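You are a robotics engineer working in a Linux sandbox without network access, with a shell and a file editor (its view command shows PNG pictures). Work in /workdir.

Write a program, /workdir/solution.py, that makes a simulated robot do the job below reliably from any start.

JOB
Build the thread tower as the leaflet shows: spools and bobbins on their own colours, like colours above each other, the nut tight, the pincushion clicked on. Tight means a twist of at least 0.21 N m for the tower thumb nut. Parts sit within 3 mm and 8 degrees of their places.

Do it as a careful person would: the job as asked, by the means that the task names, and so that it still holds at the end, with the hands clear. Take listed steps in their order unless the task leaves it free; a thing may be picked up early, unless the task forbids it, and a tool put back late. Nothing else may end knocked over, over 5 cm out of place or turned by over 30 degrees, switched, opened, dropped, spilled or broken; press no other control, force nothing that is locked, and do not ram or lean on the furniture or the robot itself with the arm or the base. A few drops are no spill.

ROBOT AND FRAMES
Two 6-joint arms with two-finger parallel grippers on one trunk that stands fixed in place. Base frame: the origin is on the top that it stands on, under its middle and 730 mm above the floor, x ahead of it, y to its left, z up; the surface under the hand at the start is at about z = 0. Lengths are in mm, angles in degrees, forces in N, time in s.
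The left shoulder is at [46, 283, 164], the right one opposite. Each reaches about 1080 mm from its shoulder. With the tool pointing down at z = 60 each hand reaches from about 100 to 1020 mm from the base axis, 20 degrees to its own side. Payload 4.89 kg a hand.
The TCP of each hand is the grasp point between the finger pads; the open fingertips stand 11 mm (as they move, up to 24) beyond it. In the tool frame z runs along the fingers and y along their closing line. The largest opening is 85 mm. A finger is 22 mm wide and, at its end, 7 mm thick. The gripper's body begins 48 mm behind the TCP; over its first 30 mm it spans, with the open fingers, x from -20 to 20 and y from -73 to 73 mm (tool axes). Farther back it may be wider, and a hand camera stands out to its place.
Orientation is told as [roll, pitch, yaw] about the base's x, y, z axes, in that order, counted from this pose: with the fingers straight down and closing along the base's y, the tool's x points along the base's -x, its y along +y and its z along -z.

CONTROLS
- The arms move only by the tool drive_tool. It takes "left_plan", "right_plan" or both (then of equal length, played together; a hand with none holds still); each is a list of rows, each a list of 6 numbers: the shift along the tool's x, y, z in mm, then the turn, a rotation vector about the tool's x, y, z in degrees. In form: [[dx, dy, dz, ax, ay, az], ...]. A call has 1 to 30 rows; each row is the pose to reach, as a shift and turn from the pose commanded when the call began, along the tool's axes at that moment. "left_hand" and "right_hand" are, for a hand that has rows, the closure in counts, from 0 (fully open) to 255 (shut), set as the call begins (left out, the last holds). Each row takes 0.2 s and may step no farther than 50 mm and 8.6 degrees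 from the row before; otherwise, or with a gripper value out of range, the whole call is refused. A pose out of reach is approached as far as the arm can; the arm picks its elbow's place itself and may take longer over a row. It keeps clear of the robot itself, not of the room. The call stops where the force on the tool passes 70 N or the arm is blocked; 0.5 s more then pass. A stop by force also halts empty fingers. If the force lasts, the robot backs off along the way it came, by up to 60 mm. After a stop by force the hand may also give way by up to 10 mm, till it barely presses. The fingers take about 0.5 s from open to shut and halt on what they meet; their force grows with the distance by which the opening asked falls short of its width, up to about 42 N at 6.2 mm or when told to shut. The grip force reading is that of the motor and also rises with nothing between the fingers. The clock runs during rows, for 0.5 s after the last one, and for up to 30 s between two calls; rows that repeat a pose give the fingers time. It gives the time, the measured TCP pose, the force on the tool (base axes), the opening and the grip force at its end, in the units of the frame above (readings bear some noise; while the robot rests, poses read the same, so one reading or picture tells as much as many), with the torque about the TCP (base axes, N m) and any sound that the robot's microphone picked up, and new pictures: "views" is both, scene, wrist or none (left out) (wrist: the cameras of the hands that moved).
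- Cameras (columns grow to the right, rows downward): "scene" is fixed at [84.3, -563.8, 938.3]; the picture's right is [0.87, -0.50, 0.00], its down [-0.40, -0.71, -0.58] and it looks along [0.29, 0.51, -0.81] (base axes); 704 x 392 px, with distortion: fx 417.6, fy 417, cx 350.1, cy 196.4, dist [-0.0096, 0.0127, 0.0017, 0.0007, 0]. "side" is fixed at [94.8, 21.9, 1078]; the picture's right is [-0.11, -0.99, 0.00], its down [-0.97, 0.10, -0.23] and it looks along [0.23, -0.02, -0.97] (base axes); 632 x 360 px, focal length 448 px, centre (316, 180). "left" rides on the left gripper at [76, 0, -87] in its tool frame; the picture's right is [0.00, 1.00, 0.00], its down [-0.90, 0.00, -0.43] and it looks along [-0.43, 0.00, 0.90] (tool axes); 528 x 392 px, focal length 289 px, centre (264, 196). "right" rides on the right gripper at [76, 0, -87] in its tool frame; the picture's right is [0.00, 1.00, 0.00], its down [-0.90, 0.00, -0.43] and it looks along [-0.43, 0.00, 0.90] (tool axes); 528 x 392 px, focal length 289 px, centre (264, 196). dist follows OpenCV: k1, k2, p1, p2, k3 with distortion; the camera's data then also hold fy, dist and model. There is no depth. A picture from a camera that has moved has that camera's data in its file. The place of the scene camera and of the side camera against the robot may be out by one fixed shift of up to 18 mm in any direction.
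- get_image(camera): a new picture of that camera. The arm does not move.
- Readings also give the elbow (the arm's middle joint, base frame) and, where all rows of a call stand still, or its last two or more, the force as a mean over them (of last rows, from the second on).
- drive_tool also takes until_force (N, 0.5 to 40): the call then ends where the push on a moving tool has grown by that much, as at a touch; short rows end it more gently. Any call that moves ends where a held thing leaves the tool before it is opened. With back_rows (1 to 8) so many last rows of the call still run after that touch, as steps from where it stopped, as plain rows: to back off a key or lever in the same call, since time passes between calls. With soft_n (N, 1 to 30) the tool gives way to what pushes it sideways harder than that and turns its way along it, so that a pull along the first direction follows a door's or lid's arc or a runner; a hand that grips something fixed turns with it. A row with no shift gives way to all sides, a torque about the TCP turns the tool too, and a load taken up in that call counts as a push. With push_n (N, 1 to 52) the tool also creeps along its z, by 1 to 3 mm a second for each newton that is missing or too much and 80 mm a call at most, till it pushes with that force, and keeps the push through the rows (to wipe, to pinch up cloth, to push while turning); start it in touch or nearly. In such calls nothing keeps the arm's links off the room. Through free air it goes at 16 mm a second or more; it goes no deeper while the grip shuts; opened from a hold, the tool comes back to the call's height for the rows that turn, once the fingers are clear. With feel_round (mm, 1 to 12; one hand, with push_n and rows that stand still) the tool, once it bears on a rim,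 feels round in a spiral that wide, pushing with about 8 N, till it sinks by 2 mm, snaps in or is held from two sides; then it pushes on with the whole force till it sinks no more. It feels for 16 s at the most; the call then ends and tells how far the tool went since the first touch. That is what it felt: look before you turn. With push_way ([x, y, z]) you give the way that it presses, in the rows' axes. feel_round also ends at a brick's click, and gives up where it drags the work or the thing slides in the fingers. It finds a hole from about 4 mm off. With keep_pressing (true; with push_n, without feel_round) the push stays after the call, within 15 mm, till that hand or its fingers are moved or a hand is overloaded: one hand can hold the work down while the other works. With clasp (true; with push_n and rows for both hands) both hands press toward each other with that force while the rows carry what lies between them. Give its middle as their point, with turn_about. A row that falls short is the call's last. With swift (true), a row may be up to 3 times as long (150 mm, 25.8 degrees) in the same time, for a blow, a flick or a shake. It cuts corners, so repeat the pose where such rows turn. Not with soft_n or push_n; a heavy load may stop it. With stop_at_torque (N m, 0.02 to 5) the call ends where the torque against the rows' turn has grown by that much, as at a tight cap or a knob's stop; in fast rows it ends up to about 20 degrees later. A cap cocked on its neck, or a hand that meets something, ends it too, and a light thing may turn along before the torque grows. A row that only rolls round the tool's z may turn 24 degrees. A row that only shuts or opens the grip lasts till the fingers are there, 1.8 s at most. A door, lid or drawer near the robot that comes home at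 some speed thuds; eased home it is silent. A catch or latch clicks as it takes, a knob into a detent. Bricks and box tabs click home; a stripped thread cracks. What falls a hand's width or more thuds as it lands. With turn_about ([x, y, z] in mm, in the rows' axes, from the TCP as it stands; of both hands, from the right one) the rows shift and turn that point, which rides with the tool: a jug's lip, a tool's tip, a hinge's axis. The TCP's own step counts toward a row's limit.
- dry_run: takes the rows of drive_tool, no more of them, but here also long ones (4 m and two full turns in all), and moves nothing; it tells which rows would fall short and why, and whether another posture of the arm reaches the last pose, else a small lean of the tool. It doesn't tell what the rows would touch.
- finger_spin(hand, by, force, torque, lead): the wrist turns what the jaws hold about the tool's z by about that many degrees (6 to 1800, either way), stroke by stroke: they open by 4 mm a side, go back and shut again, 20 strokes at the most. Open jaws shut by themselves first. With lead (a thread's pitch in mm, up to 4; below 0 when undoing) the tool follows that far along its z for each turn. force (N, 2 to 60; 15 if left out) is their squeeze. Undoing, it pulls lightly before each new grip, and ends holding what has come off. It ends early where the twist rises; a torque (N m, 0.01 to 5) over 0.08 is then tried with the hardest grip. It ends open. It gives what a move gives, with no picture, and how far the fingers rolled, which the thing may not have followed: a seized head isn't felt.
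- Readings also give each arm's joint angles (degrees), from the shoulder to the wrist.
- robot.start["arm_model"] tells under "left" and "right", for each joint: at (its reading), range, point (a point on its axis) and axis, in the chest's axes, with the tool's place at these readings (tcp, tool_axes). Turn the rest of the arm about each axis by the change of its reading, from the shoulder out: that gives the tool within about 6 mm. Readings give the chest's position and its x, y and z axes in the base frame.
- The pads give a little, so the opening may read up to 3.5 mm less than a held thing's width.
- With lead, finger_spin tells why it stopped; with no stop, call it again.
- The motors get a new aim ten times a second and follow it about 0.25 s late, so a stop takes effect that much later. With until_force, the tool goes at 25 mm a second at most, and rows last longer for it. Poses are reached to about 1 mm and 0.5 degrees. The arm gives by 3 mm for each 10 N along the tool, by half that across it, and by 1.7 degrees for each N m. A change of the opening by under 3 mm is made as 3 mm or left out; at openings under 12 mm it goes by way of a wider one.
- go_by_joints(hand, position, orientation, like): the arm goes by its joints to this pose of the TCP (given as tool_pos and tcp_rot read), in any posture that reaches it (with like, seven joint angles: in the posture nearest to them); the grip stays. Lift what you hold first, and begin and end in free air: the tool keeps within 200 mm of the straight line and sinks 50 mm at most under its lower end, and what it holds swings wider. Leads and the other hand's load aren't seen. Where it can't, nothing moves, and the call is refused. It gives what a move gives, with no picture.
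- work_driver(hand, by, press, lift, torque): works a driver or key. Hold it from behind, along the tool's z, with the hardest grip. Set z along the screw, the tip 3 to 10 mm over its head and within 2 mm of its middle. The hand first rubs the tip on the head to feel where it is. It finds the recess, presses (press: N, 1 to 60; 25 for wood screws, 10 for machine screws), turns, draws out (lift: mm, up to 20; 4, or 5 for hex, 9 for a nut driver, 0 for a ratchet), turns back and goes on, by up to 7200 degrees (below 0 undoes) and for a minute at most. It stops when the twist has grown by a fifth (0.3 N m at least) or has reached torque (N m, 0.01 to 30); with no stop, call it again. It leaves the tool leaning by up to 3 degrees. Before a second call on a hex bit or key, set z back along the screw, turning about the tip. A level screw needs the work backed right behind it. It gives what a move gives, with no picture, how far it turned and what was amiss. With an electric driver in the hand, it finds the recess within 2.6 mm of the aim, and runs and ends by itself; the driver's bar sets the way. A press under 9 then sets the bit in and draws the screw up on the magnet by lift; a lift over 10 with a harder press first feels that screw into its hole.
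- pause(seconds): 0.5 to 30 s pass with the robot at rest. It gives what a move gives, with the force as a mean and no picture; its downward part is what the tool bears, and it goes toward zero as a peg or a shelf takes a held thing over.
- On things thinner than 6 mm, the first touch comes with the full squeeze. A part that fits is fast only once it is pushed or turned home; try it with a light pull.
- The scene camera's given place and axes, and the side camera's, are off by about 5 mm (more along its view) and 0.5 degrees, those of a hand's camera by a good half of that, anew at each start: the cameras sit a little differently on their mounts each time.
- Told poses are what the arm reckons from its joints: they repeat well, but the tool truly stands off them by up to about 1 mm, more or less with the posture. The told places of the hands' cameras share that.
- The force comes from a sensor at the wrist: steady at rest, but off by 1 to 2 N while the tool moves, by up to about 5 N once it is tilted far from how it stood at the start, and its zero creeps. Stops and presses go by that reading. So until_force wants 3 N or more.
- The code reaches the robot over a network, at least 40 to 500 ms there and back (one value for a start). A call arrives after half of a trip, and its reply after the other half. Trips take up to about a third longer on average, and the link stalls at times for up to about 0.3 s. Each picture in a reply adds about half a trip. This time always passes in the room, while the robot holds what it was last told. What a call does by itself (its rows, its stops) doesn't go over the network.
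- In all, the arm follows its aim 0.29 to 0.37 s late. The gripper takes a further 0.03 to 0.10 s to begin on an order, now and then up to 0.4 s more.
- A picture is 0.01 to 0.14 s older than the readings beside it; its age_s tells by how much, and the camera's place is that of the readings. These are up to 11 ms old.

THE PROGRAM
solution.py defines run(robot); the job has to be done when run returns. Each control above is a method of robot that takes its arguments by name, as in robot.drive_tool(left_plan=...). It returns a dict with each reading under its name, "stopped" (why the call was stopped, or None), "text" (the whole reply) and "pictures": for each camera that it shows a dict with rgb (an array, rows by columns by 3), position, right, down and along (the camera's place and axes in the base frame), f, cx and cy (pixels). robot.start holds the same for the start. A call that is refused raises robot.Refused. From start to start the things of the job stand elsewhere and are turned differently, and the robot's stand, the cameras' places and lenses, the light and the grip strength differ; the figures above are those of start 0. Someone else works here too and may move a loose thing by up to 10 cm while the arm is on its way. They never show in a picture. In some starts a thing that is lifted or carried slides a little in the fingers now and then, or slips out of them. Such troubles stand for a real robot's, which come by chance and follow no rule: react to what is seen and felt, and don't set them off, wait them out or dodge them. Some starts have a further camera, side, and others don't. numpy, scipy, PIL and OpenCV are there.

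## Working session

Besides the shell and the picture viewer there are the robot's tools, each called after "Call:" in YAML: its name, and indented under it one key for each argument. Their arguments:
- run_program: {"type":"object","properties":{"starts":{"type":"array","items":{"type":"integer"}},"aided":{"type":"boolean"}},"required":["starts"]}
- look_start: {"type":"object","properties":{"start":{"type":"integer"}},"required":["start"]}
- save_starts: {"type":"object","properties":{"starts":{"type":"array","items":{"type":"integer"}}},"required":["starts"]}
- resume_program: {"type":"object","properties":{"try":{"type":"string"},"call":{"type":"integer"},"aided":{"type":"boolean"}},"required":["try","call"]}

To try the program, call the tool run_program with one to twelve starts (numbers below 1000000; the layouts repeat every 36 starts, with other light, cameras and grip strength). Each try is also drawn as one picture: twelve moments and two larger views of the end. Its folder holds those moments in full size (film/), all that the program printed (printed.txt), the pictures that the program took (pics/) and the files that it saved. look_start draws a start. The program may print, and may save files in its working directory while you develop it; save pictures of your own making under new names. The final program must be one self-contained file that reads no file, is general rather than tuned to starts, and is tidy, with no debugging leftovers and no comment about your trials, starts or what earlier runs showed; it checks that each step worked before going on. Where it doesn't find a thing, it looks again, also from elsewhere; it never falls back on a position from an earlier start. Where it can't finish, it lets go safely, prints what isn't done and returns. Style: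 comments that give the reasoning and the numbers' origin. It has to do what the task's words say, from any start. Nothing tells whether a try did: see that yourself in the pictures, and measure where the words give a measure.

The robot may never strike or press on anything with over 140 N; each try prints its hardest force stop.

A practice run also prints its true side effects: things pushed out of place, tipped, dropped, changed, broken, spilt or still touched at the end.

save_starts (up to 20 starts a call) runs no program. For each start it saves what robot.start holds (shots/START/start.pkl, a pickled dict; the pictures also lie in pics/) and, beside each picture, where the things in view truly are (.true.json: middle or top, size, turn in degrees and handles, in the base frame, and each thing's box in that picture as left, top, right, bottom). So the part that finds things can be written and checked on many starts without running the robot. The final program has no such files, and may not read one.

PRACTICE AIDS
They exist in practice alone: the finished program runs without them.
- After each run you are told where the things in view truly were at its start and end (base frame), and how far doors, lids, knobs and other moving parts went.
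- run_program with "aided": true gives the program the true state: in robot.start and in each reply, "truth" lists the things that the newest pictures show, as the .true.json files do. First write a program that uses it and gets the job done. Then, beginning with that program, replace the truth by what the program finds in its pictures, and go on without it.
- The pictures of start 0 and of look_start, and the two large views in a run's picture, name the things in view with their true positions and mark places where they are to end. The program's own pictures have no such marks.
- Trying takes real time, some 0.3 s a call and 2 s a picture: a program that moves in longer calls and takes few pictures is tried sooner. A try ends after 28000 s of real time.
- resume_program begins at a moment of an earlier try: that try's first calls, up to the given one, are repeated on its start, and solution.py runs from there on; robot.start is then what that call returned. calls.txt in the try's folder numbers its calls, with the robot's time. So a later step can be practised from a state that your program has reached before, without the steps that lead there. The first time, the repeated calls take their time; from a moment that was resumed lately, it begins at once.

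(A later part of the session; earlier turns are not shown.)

```bash
cd /workdir && wc -l src/*.py && cat src/p1.py
```

```text
  582 src/p1.py
  261 src/p2.py
  469 src/p3.py
 1312 total
"""Build the thread tower with two arms, guided by the two hand cameras.

Lengths are in mm, angles in degrees, forces in N.  The sizes of the parts
were measured on close pictures and with the jaws.
"""
from dataclasses import dataclass

import cv2
import numpy as np
from scipy.optimize import linear_sum_assignment
from scipy.spatial.transform import Rotation


# ---------------------------------------------------------------- the parts

@dataclass(frozen=True, eq=False)
class Kind:
    """The shape of a part.  Heights count from its foot."""
    name: str
    count: int
    body: tuple              # stacked cylinders (radius, top) that enclose it
    rims: tuple = ()         # (radius, height, arc seen from above, arc seen from below): edges round its axis
    flanks: tuple = ()       # (radius, height, radius, height): straight sides
    dome: tuple = None       # (radius, height, half thickness) of a flattened ball
    spots: tuple = None      # (how many, distance from the axis, radius, height) of discs or peg tops
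    pegs: tuple = None       # (radius, top) of the peg on each spot
    width: float = 0.0       # what the jaws read when they hold it
    tip: float = 0.0         # height at which the fingertips take it
    falls: tuple = ()        # tilts at which it can come to rest after a fall
    two_ended: bool = False  # the same either way up

    @property
    def radius(self):
        return max(radius for radius, _ in self.body)

    @property
    def height(self):
        return self.body[-1][1]

    def underside(self, tilt):
        """How far its lowest point lies below its middle at a tilt."""
        cos, sin = np.cos(np.radians(tilt)), np.sin(np.radians(tilt))
        rings = [(self.body[0][0], 0, 0), self.dome or (0, 0, 0)] + [(*rim[:2], 0) for rim in self.rims]
        return max(np.hypot(radius * sin, bulge * cos) + (self.height / 2 - z) * cos for radius, z, bulge in rings)


# Arcs of a rim, counted from the side that faces the camera.
ALL, FAR, NEAR, NONE = (0, 360), (80, 280), (-60, 60), (0, 0)


def tube_ends(radius, bore, height, arc=ALL):
    return (radius, height, arc, NEAR), (bore, height, ALL, NONE), (radius, 0, NEAR, arc), (bore, 0, NONE, ALL)


BASE = Kind("base", 1, ((100, 22), (7, 154), (4, 186)), spots=(6, 70, 20, 22), pegs=(3, 55))
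SPOOL = Kind("spool", 6, ((16, 46),), width=31.3, tip=24, falls=(90,), two_ended=True,
             rims=tube_ends(15.7, 3.75, 46) + ((15, 3, NEAR, NONE), (15, 43, NONE, NEAR)),
             flanks=((15, 5, 15, 41),))
BOBBIN = Kind("bobbin", 6, ((10.3, 11.7),), width=20.2, tip=2, falls=(90,), two_ended=True,
              rims=tube_ends(10.25, 3.05, 11.7, FAR), flanks=((10.1, 1.5, 10.1, 10.2),))
LONG = Kind("long column", 1, ((14, 64),), width=26.6, tip=44, falls=(90,), two_ended=True,
            rims=tube_ends(13.8, 7.35, 64),
            flanks=((13.9, 4, 13, 18), (11.6, 28, 11.6, 36), (13, 46, 13.9, 60)))
SHORT = Kind("short column", 1, ((14, 28),), width=27.2, tip=10, falls=(90,), two_ended=True,
             rims=tube_ends(13.8, 7.35, 28), flanks=((14, 3, 14, 25),))
TIER = Kind("bobbin tier", 1, ((66, 8), (17, 26)), width=33.6, tip=10.5,
            rims=((16, 26, FAR, NONE),), spots=(6, 50, 13, 8), pegs=(2.4, 23))
TOP = Kind("thimble tier", 1, ((52, 6), (15, 18)), width=29.5, tip=9,
           rims=((52, 6, FAR, NONE), (52, 0, NEAR, NONE), (14.2, 18, ALL, NONE), (6.5, 18, ALL, NONE)),
           spots=(2, 39, 4.2, 18), pegs=(4.5, 19))
NUT = Kind("thumb nut", 1, ((8.5, 5), (14.7, 15)), width=28.8, tip=3, falls=(90, 180),
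           rims=((14.6, 15, ALL, NEAR), (4, 15, ALL, NONE), (14.6, 5, NEAR, ALL),
                 (8.5, 0, NONE, ALL), (4, 0, NONE, ALL)),
           flanks=((14.6, 6, 14.6, 14),))
THIMBLE = Kind("thimble", 2, ((9.4, 22),), width=17.0, tip=3, falls=(97, 180),
               rims=((5.1, 21.7, ALL, NEAR), (7.1, 18.3, NEAR, NONE), (9.3, 0, NEAR, ALL), (7.3, 0, NONE, ALL)),
               flanks=((8.3, 4, 7.2, 17),))
CUSHION = Kind("pincushion", 1, ((15.2, 13), (26, 47)), width=50.0, tip=15, falls=(70, 180),
               rims=((15.2, 0, NEAR, ALL), (4.5, 0, NONE, ALL), (15.2, 14, NEAR, NEAR)),
               flanks=((15.2, 1, 15.2, 12),), dome=(25.4, 29, 18))
LOOSE_KINDS = (TIER, TOP, SPOOL, LONG, SHORT, NUT, BOBBIN, CUSHION, THIMBLE)

# The colours counter-clockwise round the base and the tier, with their hues.
COLOURS = ("orange", "yellow", "green", "blue", "purple", "red")
HUES = np.array([18, 47, 125, 223, 266, 357])
LEVELS = (0.0, 7.0)  # a part stands on the table or on a tray's floor


# ----------------------------------------------------------------- geometry

UP = np.array([0.0, 0.0, 1.0])
inverse, norm = np.linalg.inv, np.linalg.norm


def frame(place=(0, 0, 0), yaw=0.0, lean=0.0):
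    """One or many 4 x 4 frames, turned about z by yaw and then about their own y by lean."""
    cos, sin = (function(np.radians(lean))[..., None] for function in (np.cos, np.sin))
    result = np.tile(np.eye(4), np.shape(place)[:-1] + (1, 1))
    result[..., :3, 0] = cos * heading(yaw) - sin * UP
    result[..., :3, 1] = heading(yaw + 90)
    result[..., :3, 2] = sin * heading(yaw) + cos * UP
    result[..., :3, 3] = place
    return result


def shifted(shift, turn=(0, 0, 0)):
    """A 4 x 4 pose from a shift and a rotation vector."""
    pose = np.eye(4)
    pose[:3, :3] = cv2.Rodrigues(np.radians(np.asarray(turn, float)))[0]
    pose[:3, 3] = shift
    return pose


def apply(pose, points):
    """Points carried by one frame, or by each of many."""
    shift = pose[..., None, :3, 3] if np.ndim(points) > 1 else pose[..., :3, 3]
    return np.asarray(points, float) @ np.swapaxes(pose[..., :3, :3], -1, -2) + shift


def heading(angle):
    angle = np.radians(angle)
    return np.stack([np.cos(angle), np.sin(angle), np.zeros_like(angle)], -1)


def azimuth(vector):
    return np.degrees(np.arctan2(vector[..., 1], vector[..., 0]))


def wrapped(angle, period=360):
    return (angle + period / 2) % period - period / 2


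def rim_edge(radius, height, arc=ALL):
    """Points, about 2 mm apart, and tangents of a circle's arc."""
    count = int(np.clip(radius * np.radians(arc[1] - arc[0]) / 2, 16 * (arc[1] - arc[0]) / 360, 28))
    angles = np.interp(np.arange(count) + 0.5, [0, count], arc)
    return np.stack([radius * heading(angles) + height * UP, heading(angles + 90)])


def with_dome(edges, radius, height, bulge, eye):
    """Add a dome's outline to the edges that it doesn't hide.  Stretched to a unit ball, it shows a circle."""
    scale = np.array([radius, radius, bulge])
    sight, points = (eye - height * UP) / scale, (edges[0] - height * UP) / scale
    far = norm(sight)
    circle = rim_edge(radius, 0) / radius @ frame(lean=90 - azimuth(sight[::2]))[:3, :3].T * np.sqrt(1 - far ** -2)
    circle[0] += sight / far ** 2 + height * UP / scale
    ways = (sight - points) / norm(sight - points, axis=1, keepdims=True)
    passes = norm(points - np.minimum((points * ways).sum(1, keepdims=True), 0) * ways, axis=1)
    return np.concatenate([edges[:, passes > 0.99], circle * scale], 1)


def flank_edges(low_radius, low, high_radius, high, eye):
    """Points and tangents of the two lines along which the eye grazes a cone."""
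    at_eye = low_radius + (high_radius - low_radius) * (eye[2] - low) / (high - low)
    angle = np.degrees(np.arccos(np.clip(at_eye / (norm(eye[:2]) + 1e-6), -1, 1)))
    lines = []
    for way in heading(np.array([angle, -angle])):
        start, end = way * low_radius + [0, 0, low], way * high_radius + [0, 0, high]
        points = np.linspace(start, end, int(np.clip((high - low) / 2.5, 3, 10)))
        lines.append(np.stack([points, np.broadcast_to(end - start, points.shape)]))
    return np.concatenate(lines, 1)


def outline(kind, eye):
    """The edges of a part as [points, tangents], seen from eye; all in the part's frame."""
    ahead = np.array([norm(eye[:2]), 0, eye[2]])
    edges = [rim_edge(radius, height, above if eye[2] > height else below) for radius, height, above, below in kind.rims]
    edges = np.concatenate([np.zeros((2, 0, 3))] + edges + [flank_edges(*flank, ahead) for flank in kind.flanks], 1)
    if kind.dome:
        edges = with_dome(edges, *kind.dome, ahead)
    edges = [edges @ frame(yaw=azimuth(eye))[:3, :3].T]
    if kind.spots:
        count, distance, radius, height = kind.spots
        for index in range(count):
            edges.append(rim_edge(radius, height))
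            edges[-1][0] += distance * heading(360 / count * index)
    return np.concatenate(edges, 1)


def hidden(points, eye, cylinders):
    """Which points lie behind one of the upright cylinders (x, y, radius, bottom, top)."""
    sight = eye - points
    behind = np.zeros(len(points), bool)
    for x, y, radius, bottom, top in cylinders:
        enter, leave = np.sort(np.clip((np.array([[bottom], [top]]) - points[:, 2]) / sight[:, 2], 0, 1), 0)
        offset = [x, y] - points[:, :2]
        nearest = np.clip((offset * sight[:, :2]).sum(1) / (sight[:, :2] ** 2).sum(1), enter, leave)
        behind |= (leave > enter + 0.01) & (norm(offset - nearest[:, None] * sight[:, :2], axis=1) < radius + 1)
    return behind


def fingertip(opening):
    """How far the fingertips stand beyond the TCP: they swing on links 57.5 mm long."""
    return np.sqrt(57.5 ** 2 - (opening / 2 - 5.7) ** 2) - 33


def finger_sections(opening):
    """Corners of cross-sections of both fingers in the tool frame: [finger, section, corner]."""
    pad, tip = opening / 2, fingertip(opening)
    sections = ((tip, 11, pad, pad + 7), (tip - 15, 11, pad, pad + 8), (tip - 30, 11, pad, pad + 13),
                (tip - 40, 14, pad, pad + 25), (tip - 50, 19.5, pad - 2, pad + 31), (-62, 19.5, 8, 73))
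    return np.array([[[(x, side * y, z) for x in (-half, half) for y in (inner, outer)]
                      for z, half, inner, outer in sections] for side in (-1, 1)])


# ----------------------------------------------------------------- pictures

class View:
    """One picture of a hand camera, ready for matching outlines."""

    def __init__(self, picture, arm):
        self.arm, self.tool = arm, arm.told_tool
        axes = np.array([picture["right"], picture["down"], picture["along"]], float).T
        self.told = shifted(picture["position"], Rotation.from_matrix(axes).as_rotvec(degrees=True))
        self.focus = picture["f"]
        self.centre = np.array([picture["cx"], picture["cy"]]) - 0.5  # counted from a pixel's middle
        self.rgb = cv2.GaussianBlur(np.asarray(picture["rgb"], np.float32), (0, 0), 0.7)

        # Where the scene shows: not at the border and not behind the fingers.
        self.free = np.zeros(self.rgb.shape[:2], np.uint8)
        self.free[3:-3, 3:-3] = 1
        for finger in self.pixels(apply(inverse(self.told @ arm.mount) @ self.tool, finger_sections(arm.opening))):
            for lower, upper in zip(finger, finger[1:]):
                cv2.fillConvexPoly(self.free, cv2.convexHull(np.vstack([lower, upper]).round().astype(np.int32)), 0)

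        # The direction of each edge as a doubled angle, so that dark-to-light and light-to-dark agree.
        # Slopes well over the grain (1.5 grey levels a pixel) all count alike, whatever the light.
        slope = cv2.Sobel(self.rgb, -1, 1, 0, scale=1 / 8) + 1j * cv2.Sobel(self.rgb, -1, 0, 1, scale=1 / 8)
        doubled = (slope ** 2).mean(2)
        self.field = (doubled / (np.abs(doubled) + 1.5 ** 2) * self.free).astype(np.complex64)

    @property
    def pose(self):
        return shifted(self.arm.offset) @ self.told @ self.arm.mount

    @property
    def eye(self):
        return self.pose[:3, 3]

    def pixels(self, seen):
        """Pixels of points given in the camera's frame."""
        return self.centre + self.focus * seen[..., :2] / np.maximum(seen[..., 2:], 1)

    def cells(self, column, row):
        height, width = self.free.shape
        return (np.clip(row + 0.5, 0, height - 1).astype(np.int32) * width
                + np.clip(column + 0.5, 0, width - 1).astype(np.int32))

    def shows(self, points, cylinders=()):
        pixels = self.pixels(apply(inverse(self.pose), points))
        return (self.free.take(self.cells(*pixels.T)) > 0) & ~hidden(points, self.eye, cylinders)

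    def colours(self, points, cylinders=()):
        pixels = self.pixels(apply(inverse(self.pose), points[self.shows(points, cylinders)]))
        return self.rgb.reshape(-1, 3)[self.cells(*pixels.T)]

    def agreement(self, poses, edges):
        """For many poses at once: how much of the outline runs along edges, and how much is in view."""
        to_camera = (inverse(self.pose)[:3] @ poses).astype(np.float32)
        points = np.c_[edges[0], np.ones(edges.shape[1])].T.astype(np.float32)
        tangents = edges[1].T.astype(np.float32)
        x, y, z = (to_camera[:, axis] @ points for axis in range(3))
        dx, dy, dz = (to_camera[:, axis, :3] @ tangents for axis in range(3))
        x, y = x / np.maximum(z, 1), y / np.maximum(z, 1)
        dx, dy = dx - x * dz, dy - y * dz
        cells = self.cells(x * self.focus + float(self.centre[0]), y * self.focus + float(self.centre[1]))
        field = self.field.take(cells)
        along = (field.real * (dy * dy - dx * dx) - field.imag * 2 * dx * dy) / (dx * dx + dy * dy + 1e-9)
        return along.mean(1), self.free.take(cells).mean(1)

    def nearest_edges(self, pixels, normals, reach):
        """Distance along each normal to the best edge within reach, and how clear that edge is (0 to 1)."""
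        steps = np.arange(-reach - 0.75, reach + 0.76, 0.25)
        profile = 0
        for aside in (-0.8, 0, 0.8):
            spots = (pixels + aside * normals[:, ::-1] * [-1, 1])[:, None] + steps[:, None] * normals[:, None]
            profile = profile + cv2.remap(self.rgb, spots.astype(np.float32), None, cv2.INTER_CUBIC,
                                          borderMode=cv2.BORDER_REPLICATE) / 3
        slope, steps = norm(profile[:, 4:] - profile[:, :-4], axis=2), steps[3:-3]
        before, middle, after = slope[:, :-2], slope[:, 1:-1], slope[:, 2:]
        merit = np.sqrt(middle) * (middle >= before) * (middle > after) * np.exp(-0.5 * (steps / reach) ** 2)
        best = np.arange(len(pixels)), merit.argmax(1)
        bend = np.minimum(before[best] - 2 * middle[best] + after[best], -1e-6)
        found = merit[best] > 0
        distance = np.where(found, steps[best[1]] + 0.125 * (before[best] - after[best]) / bend, 0)
        return distance, np.clip(1.5 * self.across(pixels + distance[:, None] * normals, normals), 0, 1) * found

    def across(self, pixels, normals):
        """1 where a clear edge crosses the normal squarely, -1 where it runs along it."""
        return (self.field.take(self.cells(*pixels.T)) * (normals[:, 0] - 1j * normals[:, 1]) ** 2).real


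def fit_outlines(views, outlines, to_cameras, spread, reach):
    """Find the numbers for which the outlines lie on the pictures' edges.

    to_cameras(numbers) gives the part's pose in each camera; the numbers start at 0 and are
    expected within spread.  Returns them and the share of the outlines that found its edge.
    """
    numbers, spread = np.zeros(len(spread)), np.asarray(spread, float)
    used = [index for index, edges in enumerate(outlines) if edges.shape[1]]
    if not used:
        return numbers, 0.0
    ends = np.cumsum([outlines[index].shape[1] for index in used])[:-1]

    def project(values, ahead=0.0):
        poses = to_cameras(values)
        return np.vstack([views[index].pixels(apply(poses[index], outlines[index][0] + ahead * outlines[index][1]))
                          for index in used])

    for span in np.geomspace(reach, 1.5, 5):
        pixels = project(numbers)
        normals = (project(numbers, 0.001) - pixels)[:, ::-1] * [1, -1]
        normals /= norm(normals, axis=1, keepdims=True) + 1e-12
        distance, clarity = np.hstack([views[index].nearest_edges(*piece, span) for index, *piece
                                       in zip(used, np.split(pixels, ends), np.split(normals, ends))])
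        slopes = np.stack([((project(numbers + 0.01 * unit) - pixels) * normals).sum(1) / 0.01
                           for unit in np.eye(len(numbers))], 1)
        step = np.zeros(len(numbers))
        for scale in span / np.array([1, 2, 3, 4, 4]):
            # An edge is good to half a pixel; one far from what the others say hardly counts.
            weight = clarity / (1 + ((distance - slopes @ step) / scale) ** 2) ** 2 / 0.5 ** 2
            step = np.linalg.solve(slopes.T @ (slopes * weight[:, None]) + np.diag(spread ** -2),
                                   slopes.T @ (weight * distance) - numbers / spread ** 2)
        numbers += step
    # Clutter offers a near edge to many points, but only the real thing has them all run the right way.
    met = clarity * np.exp(-0.5 * ((distance - slopes @ step) / 0.8) ** 2)
    along = np.hstack([views[index].across(*piece) for index, *piece
                       in zip(used, np.split(project(numbers), ends), np.split(normals, ends))])
    return numbers, float(np.mean(met + along) / 2)


@dataclass(eq=False)
class Part:
    kind: Kind
    pose: np.ndarray      # frame at the middle of its foot; x points to the orange disc or to a peg
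    colour: int = None
    quality: float = 0.0  # how well its outline matched
    shown: float = 0.0    # how many whole views of it that rests on

    @property
    def place(self):
        return self.pose[:3, 3]

    @property
    def middle(self):
        return apply(self.pose, self.kind.height / 2 * UP)

    @property
    def yaw(self):
        return azimuth(self.pose[:3, 0])

    @property
    def tilt(self):
        return np.degrees(np.arctan2(norm(self.pose[:2, 2]), self.pose[2, 2]))

    @property
    def name(self):
        return self.kind.name if self.colour is None else f"{COLOURS[self.colour]} {self.kind.name}"

    def spot(self, index, height):
        count, distance, _, _ = self.kind.spots
        return apply(self.pose, distance * heading(360 / count * index) + height * UP)

    def cylinders(self):
        """Upright cylinders (x, y, radius, bottom, top) that enclose the part and its pegs."""
        if self.tilt > 20:
            radius = np.hypot(self.kind.radius, self.kind.height / 6)
            thirds = apply(self.pose, np.outer([1, 3, 5], self.kind.height / 6 * UP))
            return [(x, y, radius, 0, max(z + self.kind.radius, self.place[2])) for x, y, z in thirds]
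        x, y, z = self.place
        tops = [top for _, top in self.kind.body]
        result = [(x, y, radius, z + bottom, z + top) for (radius, top), bottom in zip(self.kind.body, [0] + tops)]
        if self.kind.spots:
            radius, top = self.kind.pegs
            result += [(*self.spot(index, 0)[:2], radius, z + tops[0], z + top) for index in range(self.kind.spots[0])]
        return result


def cylinders_of(parts, but=None):
    return [cylinder for part in parts if part is not but for cylinder in part.cylinders()]


def visible_outline(group, view, others):
    """What the view can show of some parts' outlines, in the first part's frame, and its share of the whole."""
    pieces, whole = [], 0
    for part in group:
        edges = outline(part.kind, apply(inverse(part.pose), view.eye))
        whole += edges.shape[1]
        points, tangents = edges[:, view.shows(apply(part.pose, edges[0]), cylinders_of(others, part))]
        to_first = inverse(group[0].pose) @ part.pose
        pieces.append(np.stack([apply(to_first, points), tangents @ to_first[:3, :3].T]))
    edges = np.concatenate(pieces, 1)
    return edges, edges.shape[1] / whole


def measure(part, views, others=(), riders=(), axes=None, spread=(5, 5, 0, 0, 0, 5), reach=4.0):
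    """The part as the views show it, starting from where it is believed to be.

    It may shift along and turn about the given axes (else the robot's, through its middle) by about spread.
    Riders move with it and lend their outlines; others may hide some of it.
    """
    outlines, shares = zip(*(visible_outline([part, *riders], view, others) for view in views))
    axes = frame(part.middle) if axes is None else axes
    cameras, inner = [inverse(view.pose) @ axes for view in views], inverse(axes) @ part.pose
    spread = np.array(spread, float)
    if not part.kind.spots and abs(part.tilt - 90) > 70:
        spread[5] = 0  # a round part on its end shows no turn
    freedoms = np.eye(6)[spread > 0]

    def moved(numbers):
        return shifted(*(numbers @ freedoms).reshape(2, 3)) @ inner

    numbers, quality = fit_outlines(views, outlines, lambda numbers: cameras @ moved(numbers), spread[spread > 0], reach)
    return Part(part.kind, axes @ moved(numbers), part.colour, quality, sum(shares))


def score(agreements):
    """One figure from several views' agreements with an outline.  Little seen, little score."""
    total, shown = np.sum(agreements, 0)
    return (total / (shown + 0.5)).astype(np.float32)


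def round_agreement(kind, view, places, axis):
    """A view's agreement with a round part at many places.  Its outline depends only on the slant of the sight."""
    sight = view.eye - places
    across = np.cross(axis, sight) + 1e-6
    far = norm(across, axis=1)
    poses = frame(places)
    poses[:, :3, 1], poses[:, :3, 2] = across / far[:, None], axis
    poses[:, :3, 0] = np.cross(poses[:, :3, 1], axis)
    slants = 8 * np.round(np.degrees(np.arctan2(far, sight @ axis)) / 8)
    result = np.zeros((2, len(places)))
    for slant in np.unique(slants):
        alike = slants == slant
        eye = norm(sight[alike], axis=1).mean() * frame(lean=slant)[:3, 2]
        result[:, alike] = view.agreement(poses[alike], outline(kind, eye))
    return result


def grid(area, pitch, height):
    """Points at one height that cover an area (low corner, high corner)."""
    xs, ys = (np.arange(low, high + pitch, pitch) for low, high in zip(*area))
    return np.stack(np.broadcast_arrays(xs[:, None], ys, height), -1).astype(float)


def crowds(kind, tilt, middles, other):
    """Whether a part with its middle there would take up another's room."""
    half, other_half = (kind.radius if abs(tilt - 90) > 70 else min(kind.radius, kind.height / 2)
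                        for kind, tilt in ((kind, tilt), (other.kind, other.tilt)))
    return norm((middles - other.middle)[..., :2], axis=-1) < max(half, other_half) + 0.3 * min(half, other_half)


def peaks(kind, views, area, level, tilt, count, others):
    """The poses in an area's free places where a round part, resting at a tilt, agrees best with all views."""
    points = grid(area, np.clip(kind.radius / 6, 1.5, 2.5), level + kind.underside(tilt))
    middles = points.reshape(-1, 3)
    yaws = np.arange(0.0, (180 if kind.two_ended else 360) if tilt % 180 else 1, 12)
    axes = frame(np.zeros((len(yaws), 3)), yaws, tilt)[:, :3, 2]
    scores = np.array([score([round_agreement(kind, view, middles - kind.height / 2 * axis, axis) for view in views])
                       for axis in axes])
    turns, scores = scores.argmax(0), scores.max(0)
    scores[scores < cv2.dilate(scores.reshape(points.shape[:2]), np.ones((7, 7))).ravel()] = 0
    for other in others:
        scores[crowds(kind, tilt, middles, other)] = 0
    best = np.argsort(-scores)[:min(count, (scores > 0.15).sum())]
    return frame(middles[best] - kind.height / 2 * axes[turns[best]], yaws[turns[best]], tilt)


def candidates(kind, views, area, others=(), levels=LEVELS, tilts=(0,), count=None):
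    """Likely parts of a kind in an area, the best first."""
    poses = []
    for level in levels:
        if not kind.spots:
            poses += [pose for tilt in tilts
                      for pose in peaks(kind, views, area, level, tilt, count or kind.count + 3, others)]
            continue
        # Find one colour disc, or else the rims, and then try every turn about that place.
        spots, distance, radius, height = kind.spots
        rims, distance = (((radius, height, ALL, NONE),), distance) if spots == 6 else (kind.rims, 0)
        seeds = peaks(Kind("seed", 1, (rims[0][:2],), rims), views, area, level, 0, 2 * spots, others)[:, :3, 3]
        if len(seeds):
            yaws = np.tile(np.arange(0.0, 360, 2), len(seeds))
            tries = frame(np.repeat(seeds, 180, 0) - distance * heading(yaws), yaws)
            poses.append(tries[score([view.agreement(tries, outline(kind, 300 * UP)) for view in views]).argmax()])
    return sorted((measure(Part(kind, pose), views, others) for pose in poses), key=lambda part: -part.quality)


def hue_of(colours):
    """Hue and saturation of some pixels.  Glare washes colours out, so the purest half decides."""
    if len(colours) < 4:
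        return 0.0, 0.0
    hue, saturation, _ = cv2.cvtColor(colours[None] / 255, cv2.COLOR_RGB2HSV)[0].T
    hue = hue[saturation >= np.median(saturation)]
    return float(hue[np.abs(wrapped(hue[:, None] - hue)).sum(1).argmin()]), float(np.median(saturation))


def tint(part, views, others=()):
    """Hue and saturation of a part's side, if it is a spool or lies there, and else of its upper end."""
    kind, colours = part.kind, [np.zeros((0, 3), np.float32)]
    for view in views:
        eye = apply(inverse(part.pose), view.eye)
        if kind is not SPOOL and abs(part.tilt - 90) > 45:
            points = 0.6 * kind.radius * heading(np.arange(0, 360, 20)) + (kind.height - 1) * (eye[2] > 0) * UP
        elif norm(eye[:2]) > 0.25 * eye[2]:
            points = np.vstack([0.9 * kind.radius * heading(azimuth(eye) + np.arange(-40, 41, 16)) + z * UP
                                for z in kind.height * np.array([0.26, 0.43, 0.6])])
        else:
            continue  # from straight above only the spool's wood shows
        colours.append(view.colours(apply(part.pose, points), cylinders_of(others, part)))
    return hue_of(np.vstack(colours))


def turn_to_orange(part, views, others=()):
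    """Turn the frame of the base or the tier by sixths, so that its x points to the orange disc."""
    _, _, radius, height = part.kind.spots
    ring = 0.87 * radius * heading(np.arange(0, 360, 15))
    hues, purity = np.transpose([
        hue_of(np.vstack([view.colours(part.spot(index, height) + ring, cylinders_of(others, part)) for view in views]))
        for index in range(6)])
    misfits = [np.abs(wrapped(hues - np.roll(HUES, turn))) @ purity for turn in range(6)]
    part.pose = part.pose @ frame(yaw=60.0 * np.argmin(misfits))


def recognised(part, views, others=()):
    """Whether a measured part is really there.

    Real parts match by 0.75 and more, clutter by under 0.6.  The grey, mirroring thimble
    matches less well, but nothing else of its shape is without colour.
    """
    if part.kind is THIMBLE:
        return part.quality > 0.5 and tint(part, views, others)[1] < 0.33
    return part.quality > 0.65


def find_parts(kinds, views, area, others):
    """All upright parts of these kinds in an area.  Big ones come first and claim their places."""
    found = []
    for kind in kinds:
        for part in candidates(kind, views, area, others + found):
            apart = not any(crowds(kind, part.tilt, part.middle, other) for other in others + found)
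            if apart and part.shown > 1.2 and recognised(part, views, others + found):
                if kind is TIER:
                    turn_to_orange(part, views)
                found.append(part)
    return found


def find_tray(views, area):
    """The corners of a tray's floor: the largest patch that has the grey of the area's middle."""
    points = grid(area, 2.0, LEVELS[1])
    places = points.reshape(-1, 3)
    shown = [np.flatnonzero(view.shows(places)) for view in views]
    cells = np.hstack(shown)
    ratios = np.diff(np.log(np.vstack([view.colours(places) for view in views]) + 5))  # the same in light and shade
    grey = np.median(ratios[norm(places[cells] - places.mean(0), axis=1) < 110], 0)
    votes = np.bincount(cells, (norm(ratios - grey, axis=1) < 0.14) - 0.49, len(places)).reshape(points.shape[:2])
    patches = cv2.morphologyEx((votes > 0).astype(np.uint8), cv2.MORPH_OPEN, np.ones((5, 5)))
    contours = cv2.findContours(patches, cv2.RETR_EXTERNAL, cv2.CHAIN_APPROX_SIMPLE)[0]
    boxes = [box for box in map(cv2.minAreaRect, contours) if all(200 < 2.0 * side < 330 for side in box[1])]
    return points[0, 0, :2] + 2.0 * cv2.boxPoints(boxes[0])[:, ::-1] if boxes else None


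def calibrate(arm, views, base):
    """Find how the camera really sits on the hand: so that all views agree on the base's six discs.

    The mount is told to about 3 mm (more along the view) and 0.3 degrees; each posture
    adds a few tenths of a mm of its own.  Returns the base as this arm sees it.
    """
    outlines = [visible_outline([base], view, ())[0] for view in views]
    cameras = np.array([view.pose for view in views])

    def moved(numbers, posture=0):
        return frame(base.place + [*numbers[6:8], 0] + posture, base.yaw + numbers[8])

    def to_cameras(numbers):
        return inverse(cameras @ shifted(numbers[:3], numbers[3:6])) @ moved(numbers, numbers[9:].reshape(-1, 3))

    spread = [3, 3, 5, 0.3, 0.3, 0.3, 10, 10, 5] + [0.25] * 3 * len(views)
    numbers, quality = fit_outlines(views, outlines, to_cameras, spread, 9.0)
    if quality > 0.7:
        arm.mount = arm.mount @ shifted(numbers[:3], numbers[3:6])
    return Part(BASE, moved(numbers), quality=quality)
```

```bash
cd /workdir && cat src/p2.py
```

```text
# ----------------------------------------------------------------- the arms
# The pose of a hand is [x, y, z, yaw, lean] of its grip point.  It leans about the line along
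# which the jaws close, so the pads always stand upright; at a positive lean the camera rises.

GRIP_DEPTH = 12.0  # the grip point lies midway between the TCP and the shut fingertips
HAND_TO_TOOL = shifted(GRIP_DEPTH * UP) @ np.diag([-1.0, 1, -1, 1])
HAND_EYE = np.array([-76.0, 0, 87 + GRIP_DEPTH])
# Balls (x, y, z, radius) round the camera, the palm, the gripper's body and the wrist.
HAND_BALLS = np.array([(-80, 0, 109, 32)] + [(0, y, 80, 20) for y in (-44, -22, 0, 22, 44)]
                      + [(0, 0, z, 42) for z in (130, 165, 200)] + [(0, 0, 254, 55)], float)
OPENINGS, COUNTS = (0, 18.5, 31.2, 41.3, 52.3, 68.4, 85.2), (255, 200, 160, 130, 100, 50, 0)


class Trouble(Exception):
    """A step went wrong in a way that a fresh look and a new try may mend."""


def hand_frame(pose):
    pose = np.asarray(pose, float)
    return frame(pose[..., :3], pose[..., 3], pose[..., 4])


def hand_pose(matrix):
    return np.r_[matrix[:3, 3], azimuth(matrix[:3, 1]) - 90, np.degrees(np.arctan2(-matrix[2, 0], matrix[2, 2]))]


def raised(pose, height):
    return pose + height * np.eye(5)[2]


def along(corners, step, turn=8):
    """Poses along a chain of straight legs, at most step mm and turn degrees apart, without the first."""
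    legs = []
    for start, end in zip(corners, corners[1:]):
        count = int(np.ceil(max(norm((end - start)[:3]) / step, norm((end - start)[3:]) / turn)))
        legs.append(np.linspace(start, end, count + 1)[1:])
    return np.vstack(legs) if sum(map(len, legs)) else np.array(corners[-1:])


def placed_balls(poses, balls):
    centres = apply(hand_frame(poses), balls[:, :3])
    return np.dstack([centres, np.broadcast_to(balls[:, 3], centres.shape[:2])])


def gaps(balls, cylinders):
    """For each pose, ball and cylinder near by: the gap sideways, and the gap above the cylinder."""
    x, y, z, size = np.moveaxis(balls[..., None].astype(np.float32), 2, 0)
    cylinders = np.array(cylinders, np.float32)
    reach = cylinders[:, 2:3] + 100
    near = ((cylinders[:, :2] > [x.min(), y.min()] - reach) & (cylinders[:, :2] < [x.max(), y.max()] + reach)).all(1)
    at_x, at_y, radius, _, top = cylinders[near].T
    return np.hypot(x - at_x, y - at_y) - size - radius, z - size - top


class Arm:
    def __init__(self, robot, side):
        self.robot, self.side = robot, side
        self.sign = 1 if side == "left" else -1
        self.shoulder = np.add(robot.start["arm_model"][side]["point"][0], robot.start["chest position"])
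        self.mount = np.eye(4)     # how the camera sits, against how it is told to
        self.offset = np.zeros(3)  # from this arm's own reckoning to the frame shared by both
        self.held = None           # the part in the jaws, with its pose in the hand's frame
        self.heard = ""            # the sounds since this was last cleared
        self.read(robot.start)
        self.aim, self.readings = self.told_tool, 1

    def read(self, reply):
        turn = Rotation.from_euler("xyz", reply[self.side + "_tcp_rot"], degrees=True).as_rotvec(degrees=True)
        self.told_tool = shifted(reply[self.side + "_tool_pos"], turn) @ np.diag([-1.0, 1, -1, 1])
        self.opening = reply[self.side + "_gripper_width"]
        self.heard += str(reply.get("heard", ""))
        return reply

    def hand_of(self, tool):
        return shifted(self.offset) @ tool @ inverse(HAND_TO_TOOL)

    @property
    def hand(self):
        """The frame of the hand as measured."""
        return self.hand_of(self.told_tool)

    @property
    def pose(self):
        """The pose of the hand as commanded."""
        return self.unwound(hand_pose(self.hand_of(self.aim)))

    @property
    def load(self):
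        """The held part where it is now."""
        return Part(self.held.kind, self.hand @ self.held.pose, self.held.colour)

    # The lengths below are those of the robot's arm model: upper arm 425, forearm 392, wrist
    # links 133 and 100, wrist to TCP 242.  The upper arm and the wrist stand out to the inner side.

    def pan(self, poses):
        """The direction of the arm's plane, and the wrist as seen from the shoulder."""
        wrist = apply(hand_frame(poses), (242 + GRIP_DEPTH) * UP) - self.shoulder
        swing = np.degrees(np.arcsin(133.3 / np.maximum(norm(wrist[..., :2], axis=-1), 133.3)))
        return azimuth(wrist) + self.sign * swing, wrist

    def unwound(self, poses):
        """The same poses with the yaw counted within the wrist's range, so that no move crosses its end."""
        poses, pan = np.array(poses, float), self.pan(poses)[0]
        poses[..., 3] = pan + wrapped(poses[..., 3] - pan)
        return poses

    def links(self, poses):
        """From the shoulder: the elbow, the forearm's end, and the arm's inner side."""
        pan, wrist = self.pan(poses)
        inward = heading(pan - 90 * self.sign)
        forward = np.cross(heading(pan + 90), hand_frame(poses)[:, :3, 2])
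        end = wrist - 100 * forward / norm(forward, axis=1, keepdims=True) - 133.3 * inward
        span = norm(end, axis=1)
        slope = (np.arctan2(end[:, 2], (end * heading(pan)).sum(1))
                 + np.arccos(np.clip((425 ** 2 - 392 ** 2 + span ** 2) / (2 * 425 * span), -1, 1)))[:, None]
        return 425 * (np.cos(slope) * heading(pan) + np.sin(slope) * UP), end, inward

    def slack(self, poses):
        """How far (mm or degrees) each pose stays from the wrist's end, full stretch and the robot's own body."""
        elbow, end, inward = self.links(poses)
        pan, wrist = self.pan(poses)
        span = norm(end, axis=1)
        margins = [span - 152, 790 - span, norm(wrist[:, :2], axis=1) - 190, 3 * (163 - np.abs(poses[:, 3] - pan))]
        balls = placed_balls(poses, np.vstack([HAND_BALLS, [(0, y, 25, 15) for y in (-20, 20)]]))
        trunk = -self.shoulder
        for start, way, radius in ((0 * UP, -164 * UP, 72), (0 * UP, 150 * inward, 72),
                                   (138 * inward, elbow, 72), (trunk, 1000 * UP, 35)):
            offset, way = balls[..., :3] - self.shoulder - start[..., None, :], way[..., None, :]
            share = np.clip((offset * way).sum(2) / (way * way).sum(-1), 0, 1)
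            margins.append((norm(offset - share[..., None] * way, axis=2) - balls[..., 3] - radius).min(1))
        return np.min(margins, 0)

    def balls(self, poses, opening, held=None):
        """Balls that outline the fingers, the hand, the wrist and a held part, for each pose."""
        corners = finger_sections(opening)[:, :-1]
        points = np.concatenate([corners, (corners[:, :, :2] + corners[:, :, 2:]) / 2], 2).reshape(-1, 3)
        points = apply(HAND_TO_TOOL, points)
        if held:
            foot = np.vstack([share * held.kind.radius * heading(np.arange(0, 360, 20)) for share in (0.4, 1)])
            points = np.vstack([points, apply(held.pose, foot)])
        balls = placed_balls(poses, np.vstack([np.c_[points, np.zeros(len(points))], HAND_BALLS]))
        _, end, inward = self.links(poses)
        housings = self.shoulder + np.stack([end, end + 133.3 * inward], 1)
        return np.hstack([balls, np.dstack([housings, np.full(housings.shape[:2], 60)])])

    def crowding(self, poses, opening, cylinders, held=None):
        """A cost for each pose that grows as the hand nears things or the arm its limits; endless where it can't be."""
        slack = self.slack(poses)
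        cost = np.full(len(poses), np.inf)
        if (slack > 0).any():
            gap = np.maximum(*gaps(self.balls(poses[slack > 0], opening, held), cylinders)).min(1)
            squeeze = np.clip(1 - gap / 14, 0, 1) ** 2
            cost[slack > 0] = np.where((gap < 0.5).any(1), np.inf, 10 * np.sqrt((squeeze ** 2).sum(1)) + squeeze.sum(1))
        return cost + np.clip(1 - slack / 25, 0, 1) ** 2

    def rows(self, poses):
        """The poses as rows of drive_tool.  A turn that passes 180 degrees counts on, instead of flipping."""
        tools = inverse(self.aim) @ shifted(-self.offset) @ hand_frame(poses) @ HAND_TO_TOOL
        rows = np.c_[tools[:, :3, 3], Rotation.from_matrix(tools[:, :3, :3]).as_rotvec(degrees=True)]
        for before, turn in zip(rows[:, 3:], rows[1:, 3:]):
            if norm(turn - before) > 180:
                turn *= 1 - 360 / norm(turn)
        return rows.tolist()

    def reaches(self, corners):
        """Whether the robot's own check passes a chain of poses."""
        poses = along(corners, 400, 40)
        try:
            text = self.robot.dry_run(**{self.side + "_plan": self.rows(poses)})["text"]
        except self.robot.Refused as why:
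            trace("dry refused", why)  # dev
            return False
        if "short" in text: trace("dry", corners[-1], text)  # dev
        return "short" not in text

    def route(self, goal, cylinders, opening=None, onward=()):
        """Corners of a clear way to the goal: up, across and down.  None if the arm has no such way.

        Close to its own base the arm has no room to turn the hand, so it may first have to swing out.
        """
        start, opening = self.pose, max(self.opening, opening or 0)
        for distance, lift in ((0, 0), (290, 0), (340, 0), (0, 90), (340, 90), (400, 90)):
            stops = [start]
            for pose in (start, goal):
                outward = pose[:2] - self.shoulder[:2]
                if norm(outward) < distance:
                    stops.append(self.unwound(np.r_[self.shoulder[:2] + outward * distance / norm(outward), pose[2:]]))
            corners = [start]
            for first, second in zip(stops, stops[1:] + [goal]):
                poses = along([first, second], 10)
                aside, above = gaps(self.balls(poses, opening, self.held), cylinders)
                level = np.max(np.where(aside < 12, poses[:, 2, None, None] - above, 0), initial=0) + 14 + lift
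                corners += [raised(pose, max(0, level - pose[2])) for pose in (corners[-1], second)]
            corners.append(goal)
            least = min(0, *self.slack(np.array([start, goal]))) - 3
            if self.slack(along(corners, 20)).min() > least and self.reaches(corners + list(onward)):
                return corners
        return None

    def drive(self, poses, opening=None, **options):
        """One call of drive_tool through these poses."""
        if opening is not None:
            options[self.side + "_hand"] = int(np.interp(opening, OPENINGS, COUNTS))
        rows = self.rows(poses)
        reply = self.read(self.robot.drive_tool(**{self.side + "_plan": rows}, **options))
        self.aim = self.aim @ shifted(rows[-1][:3], rows[-1][3:])
        # Rows count from the commanded pose, which is never told.  The tool lands up to
        # 0.6 mm beside it, so a running mean of the readings knows it better than the last one.
        miss = inverse(self.aim) @ self.told_tool
        self.readings = 1 if reply["stopped"] or "push_n" in options or norm(miss[:3, 3]) > 3 else self.readings + 1
        share = max(0.3, 1 / self.readings)
        turn = Rotation.from_matrix(miss[:3, :3]).as_rotvec(degrees=True)
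        self.aim = self.aim @ shifted(share * miss[:3, 3], share * turn)
        trace("   drive", self.side[0], poses[-1], len(rows), "miss", miss[:3, 3], "F", reply[self.side + "_contact_force"], "w", self.opening, {k: v for k, v in options.items() if k != "push_way"}, extras(reply))  # dev
        if self.held and opening is None and self.opening < self.held.kind.width - 8:
            raise Trouble(f"the {self.held.name} slipped out of the fingers")
        return reply

    def move(self, goal, step=30, **options):
        """Go straight to a pose.  Returns why the arm stopped short, if it did."""
        poses = along([self.pose, self.unwound(goal)], step)
        for piece in np.array_split(poses, int(np.ceil(len(poses) / 21))):  # under half a turn a call
            stopped = self.drive(piece, **options)["stopped"]
            if stopped:
                return stopped
        return None

    def follow(self, corners, opening=None):
        """Go along a route, coming to rest at each corner so that the lagging arm doesn't cut it."""
        for corner in corners[1:]:
            if np.abs(corner - self.pose).max() > 0.3 or corner is corners[-1] and opening is not None:
                stopped = self.move(corner, opening=opening)
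                opening = None
                if stopped or norm(self.hand[:3, 3] - corner[:3]) > 8:
                    raise Trouble(f"the {self.side} arm was held up: {stopped or 'out of reach'}")

    def go(self, goal, cylinders, opening=None):
        corners = self.route(self.unwound(goal), cylinders, opening)
        if corners is None:
            raise Trouble(f"the {self.side} arm has no clear way")
        self.follow(corners, opening)

    def jaws(self, opening):
        self.drive([self.pose], opening)

    def look(self):
        return View(self.drive([self.pose], views="wrist")["pictures"][self.side], self)

    def press(self, force, **options):
        """Bear straight down with this force."""
        reply = self.drive([self.pose] * 4, push_n=force, push_way=(-self.aim[2, :3]).tolist(), **options)
        if not reply["stopped"]:  # the commanded pose stays deeper than the tool: the arm gives 0.3 mm a newton
            self.aim = shifted(-0.3 * reply[self.side + "_contact_force"][2] * UP) @ self.aim

    def spin(self, **options):
        reply = self.read(self.robot.finger_spin(hand=self.side, **options))
        self.aim, self.readings = self.told_tool, 1
        trace("   spin", self.pose, reply[self.side + "_ft_torque"], extras(reply))  # dev
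        return reply
```

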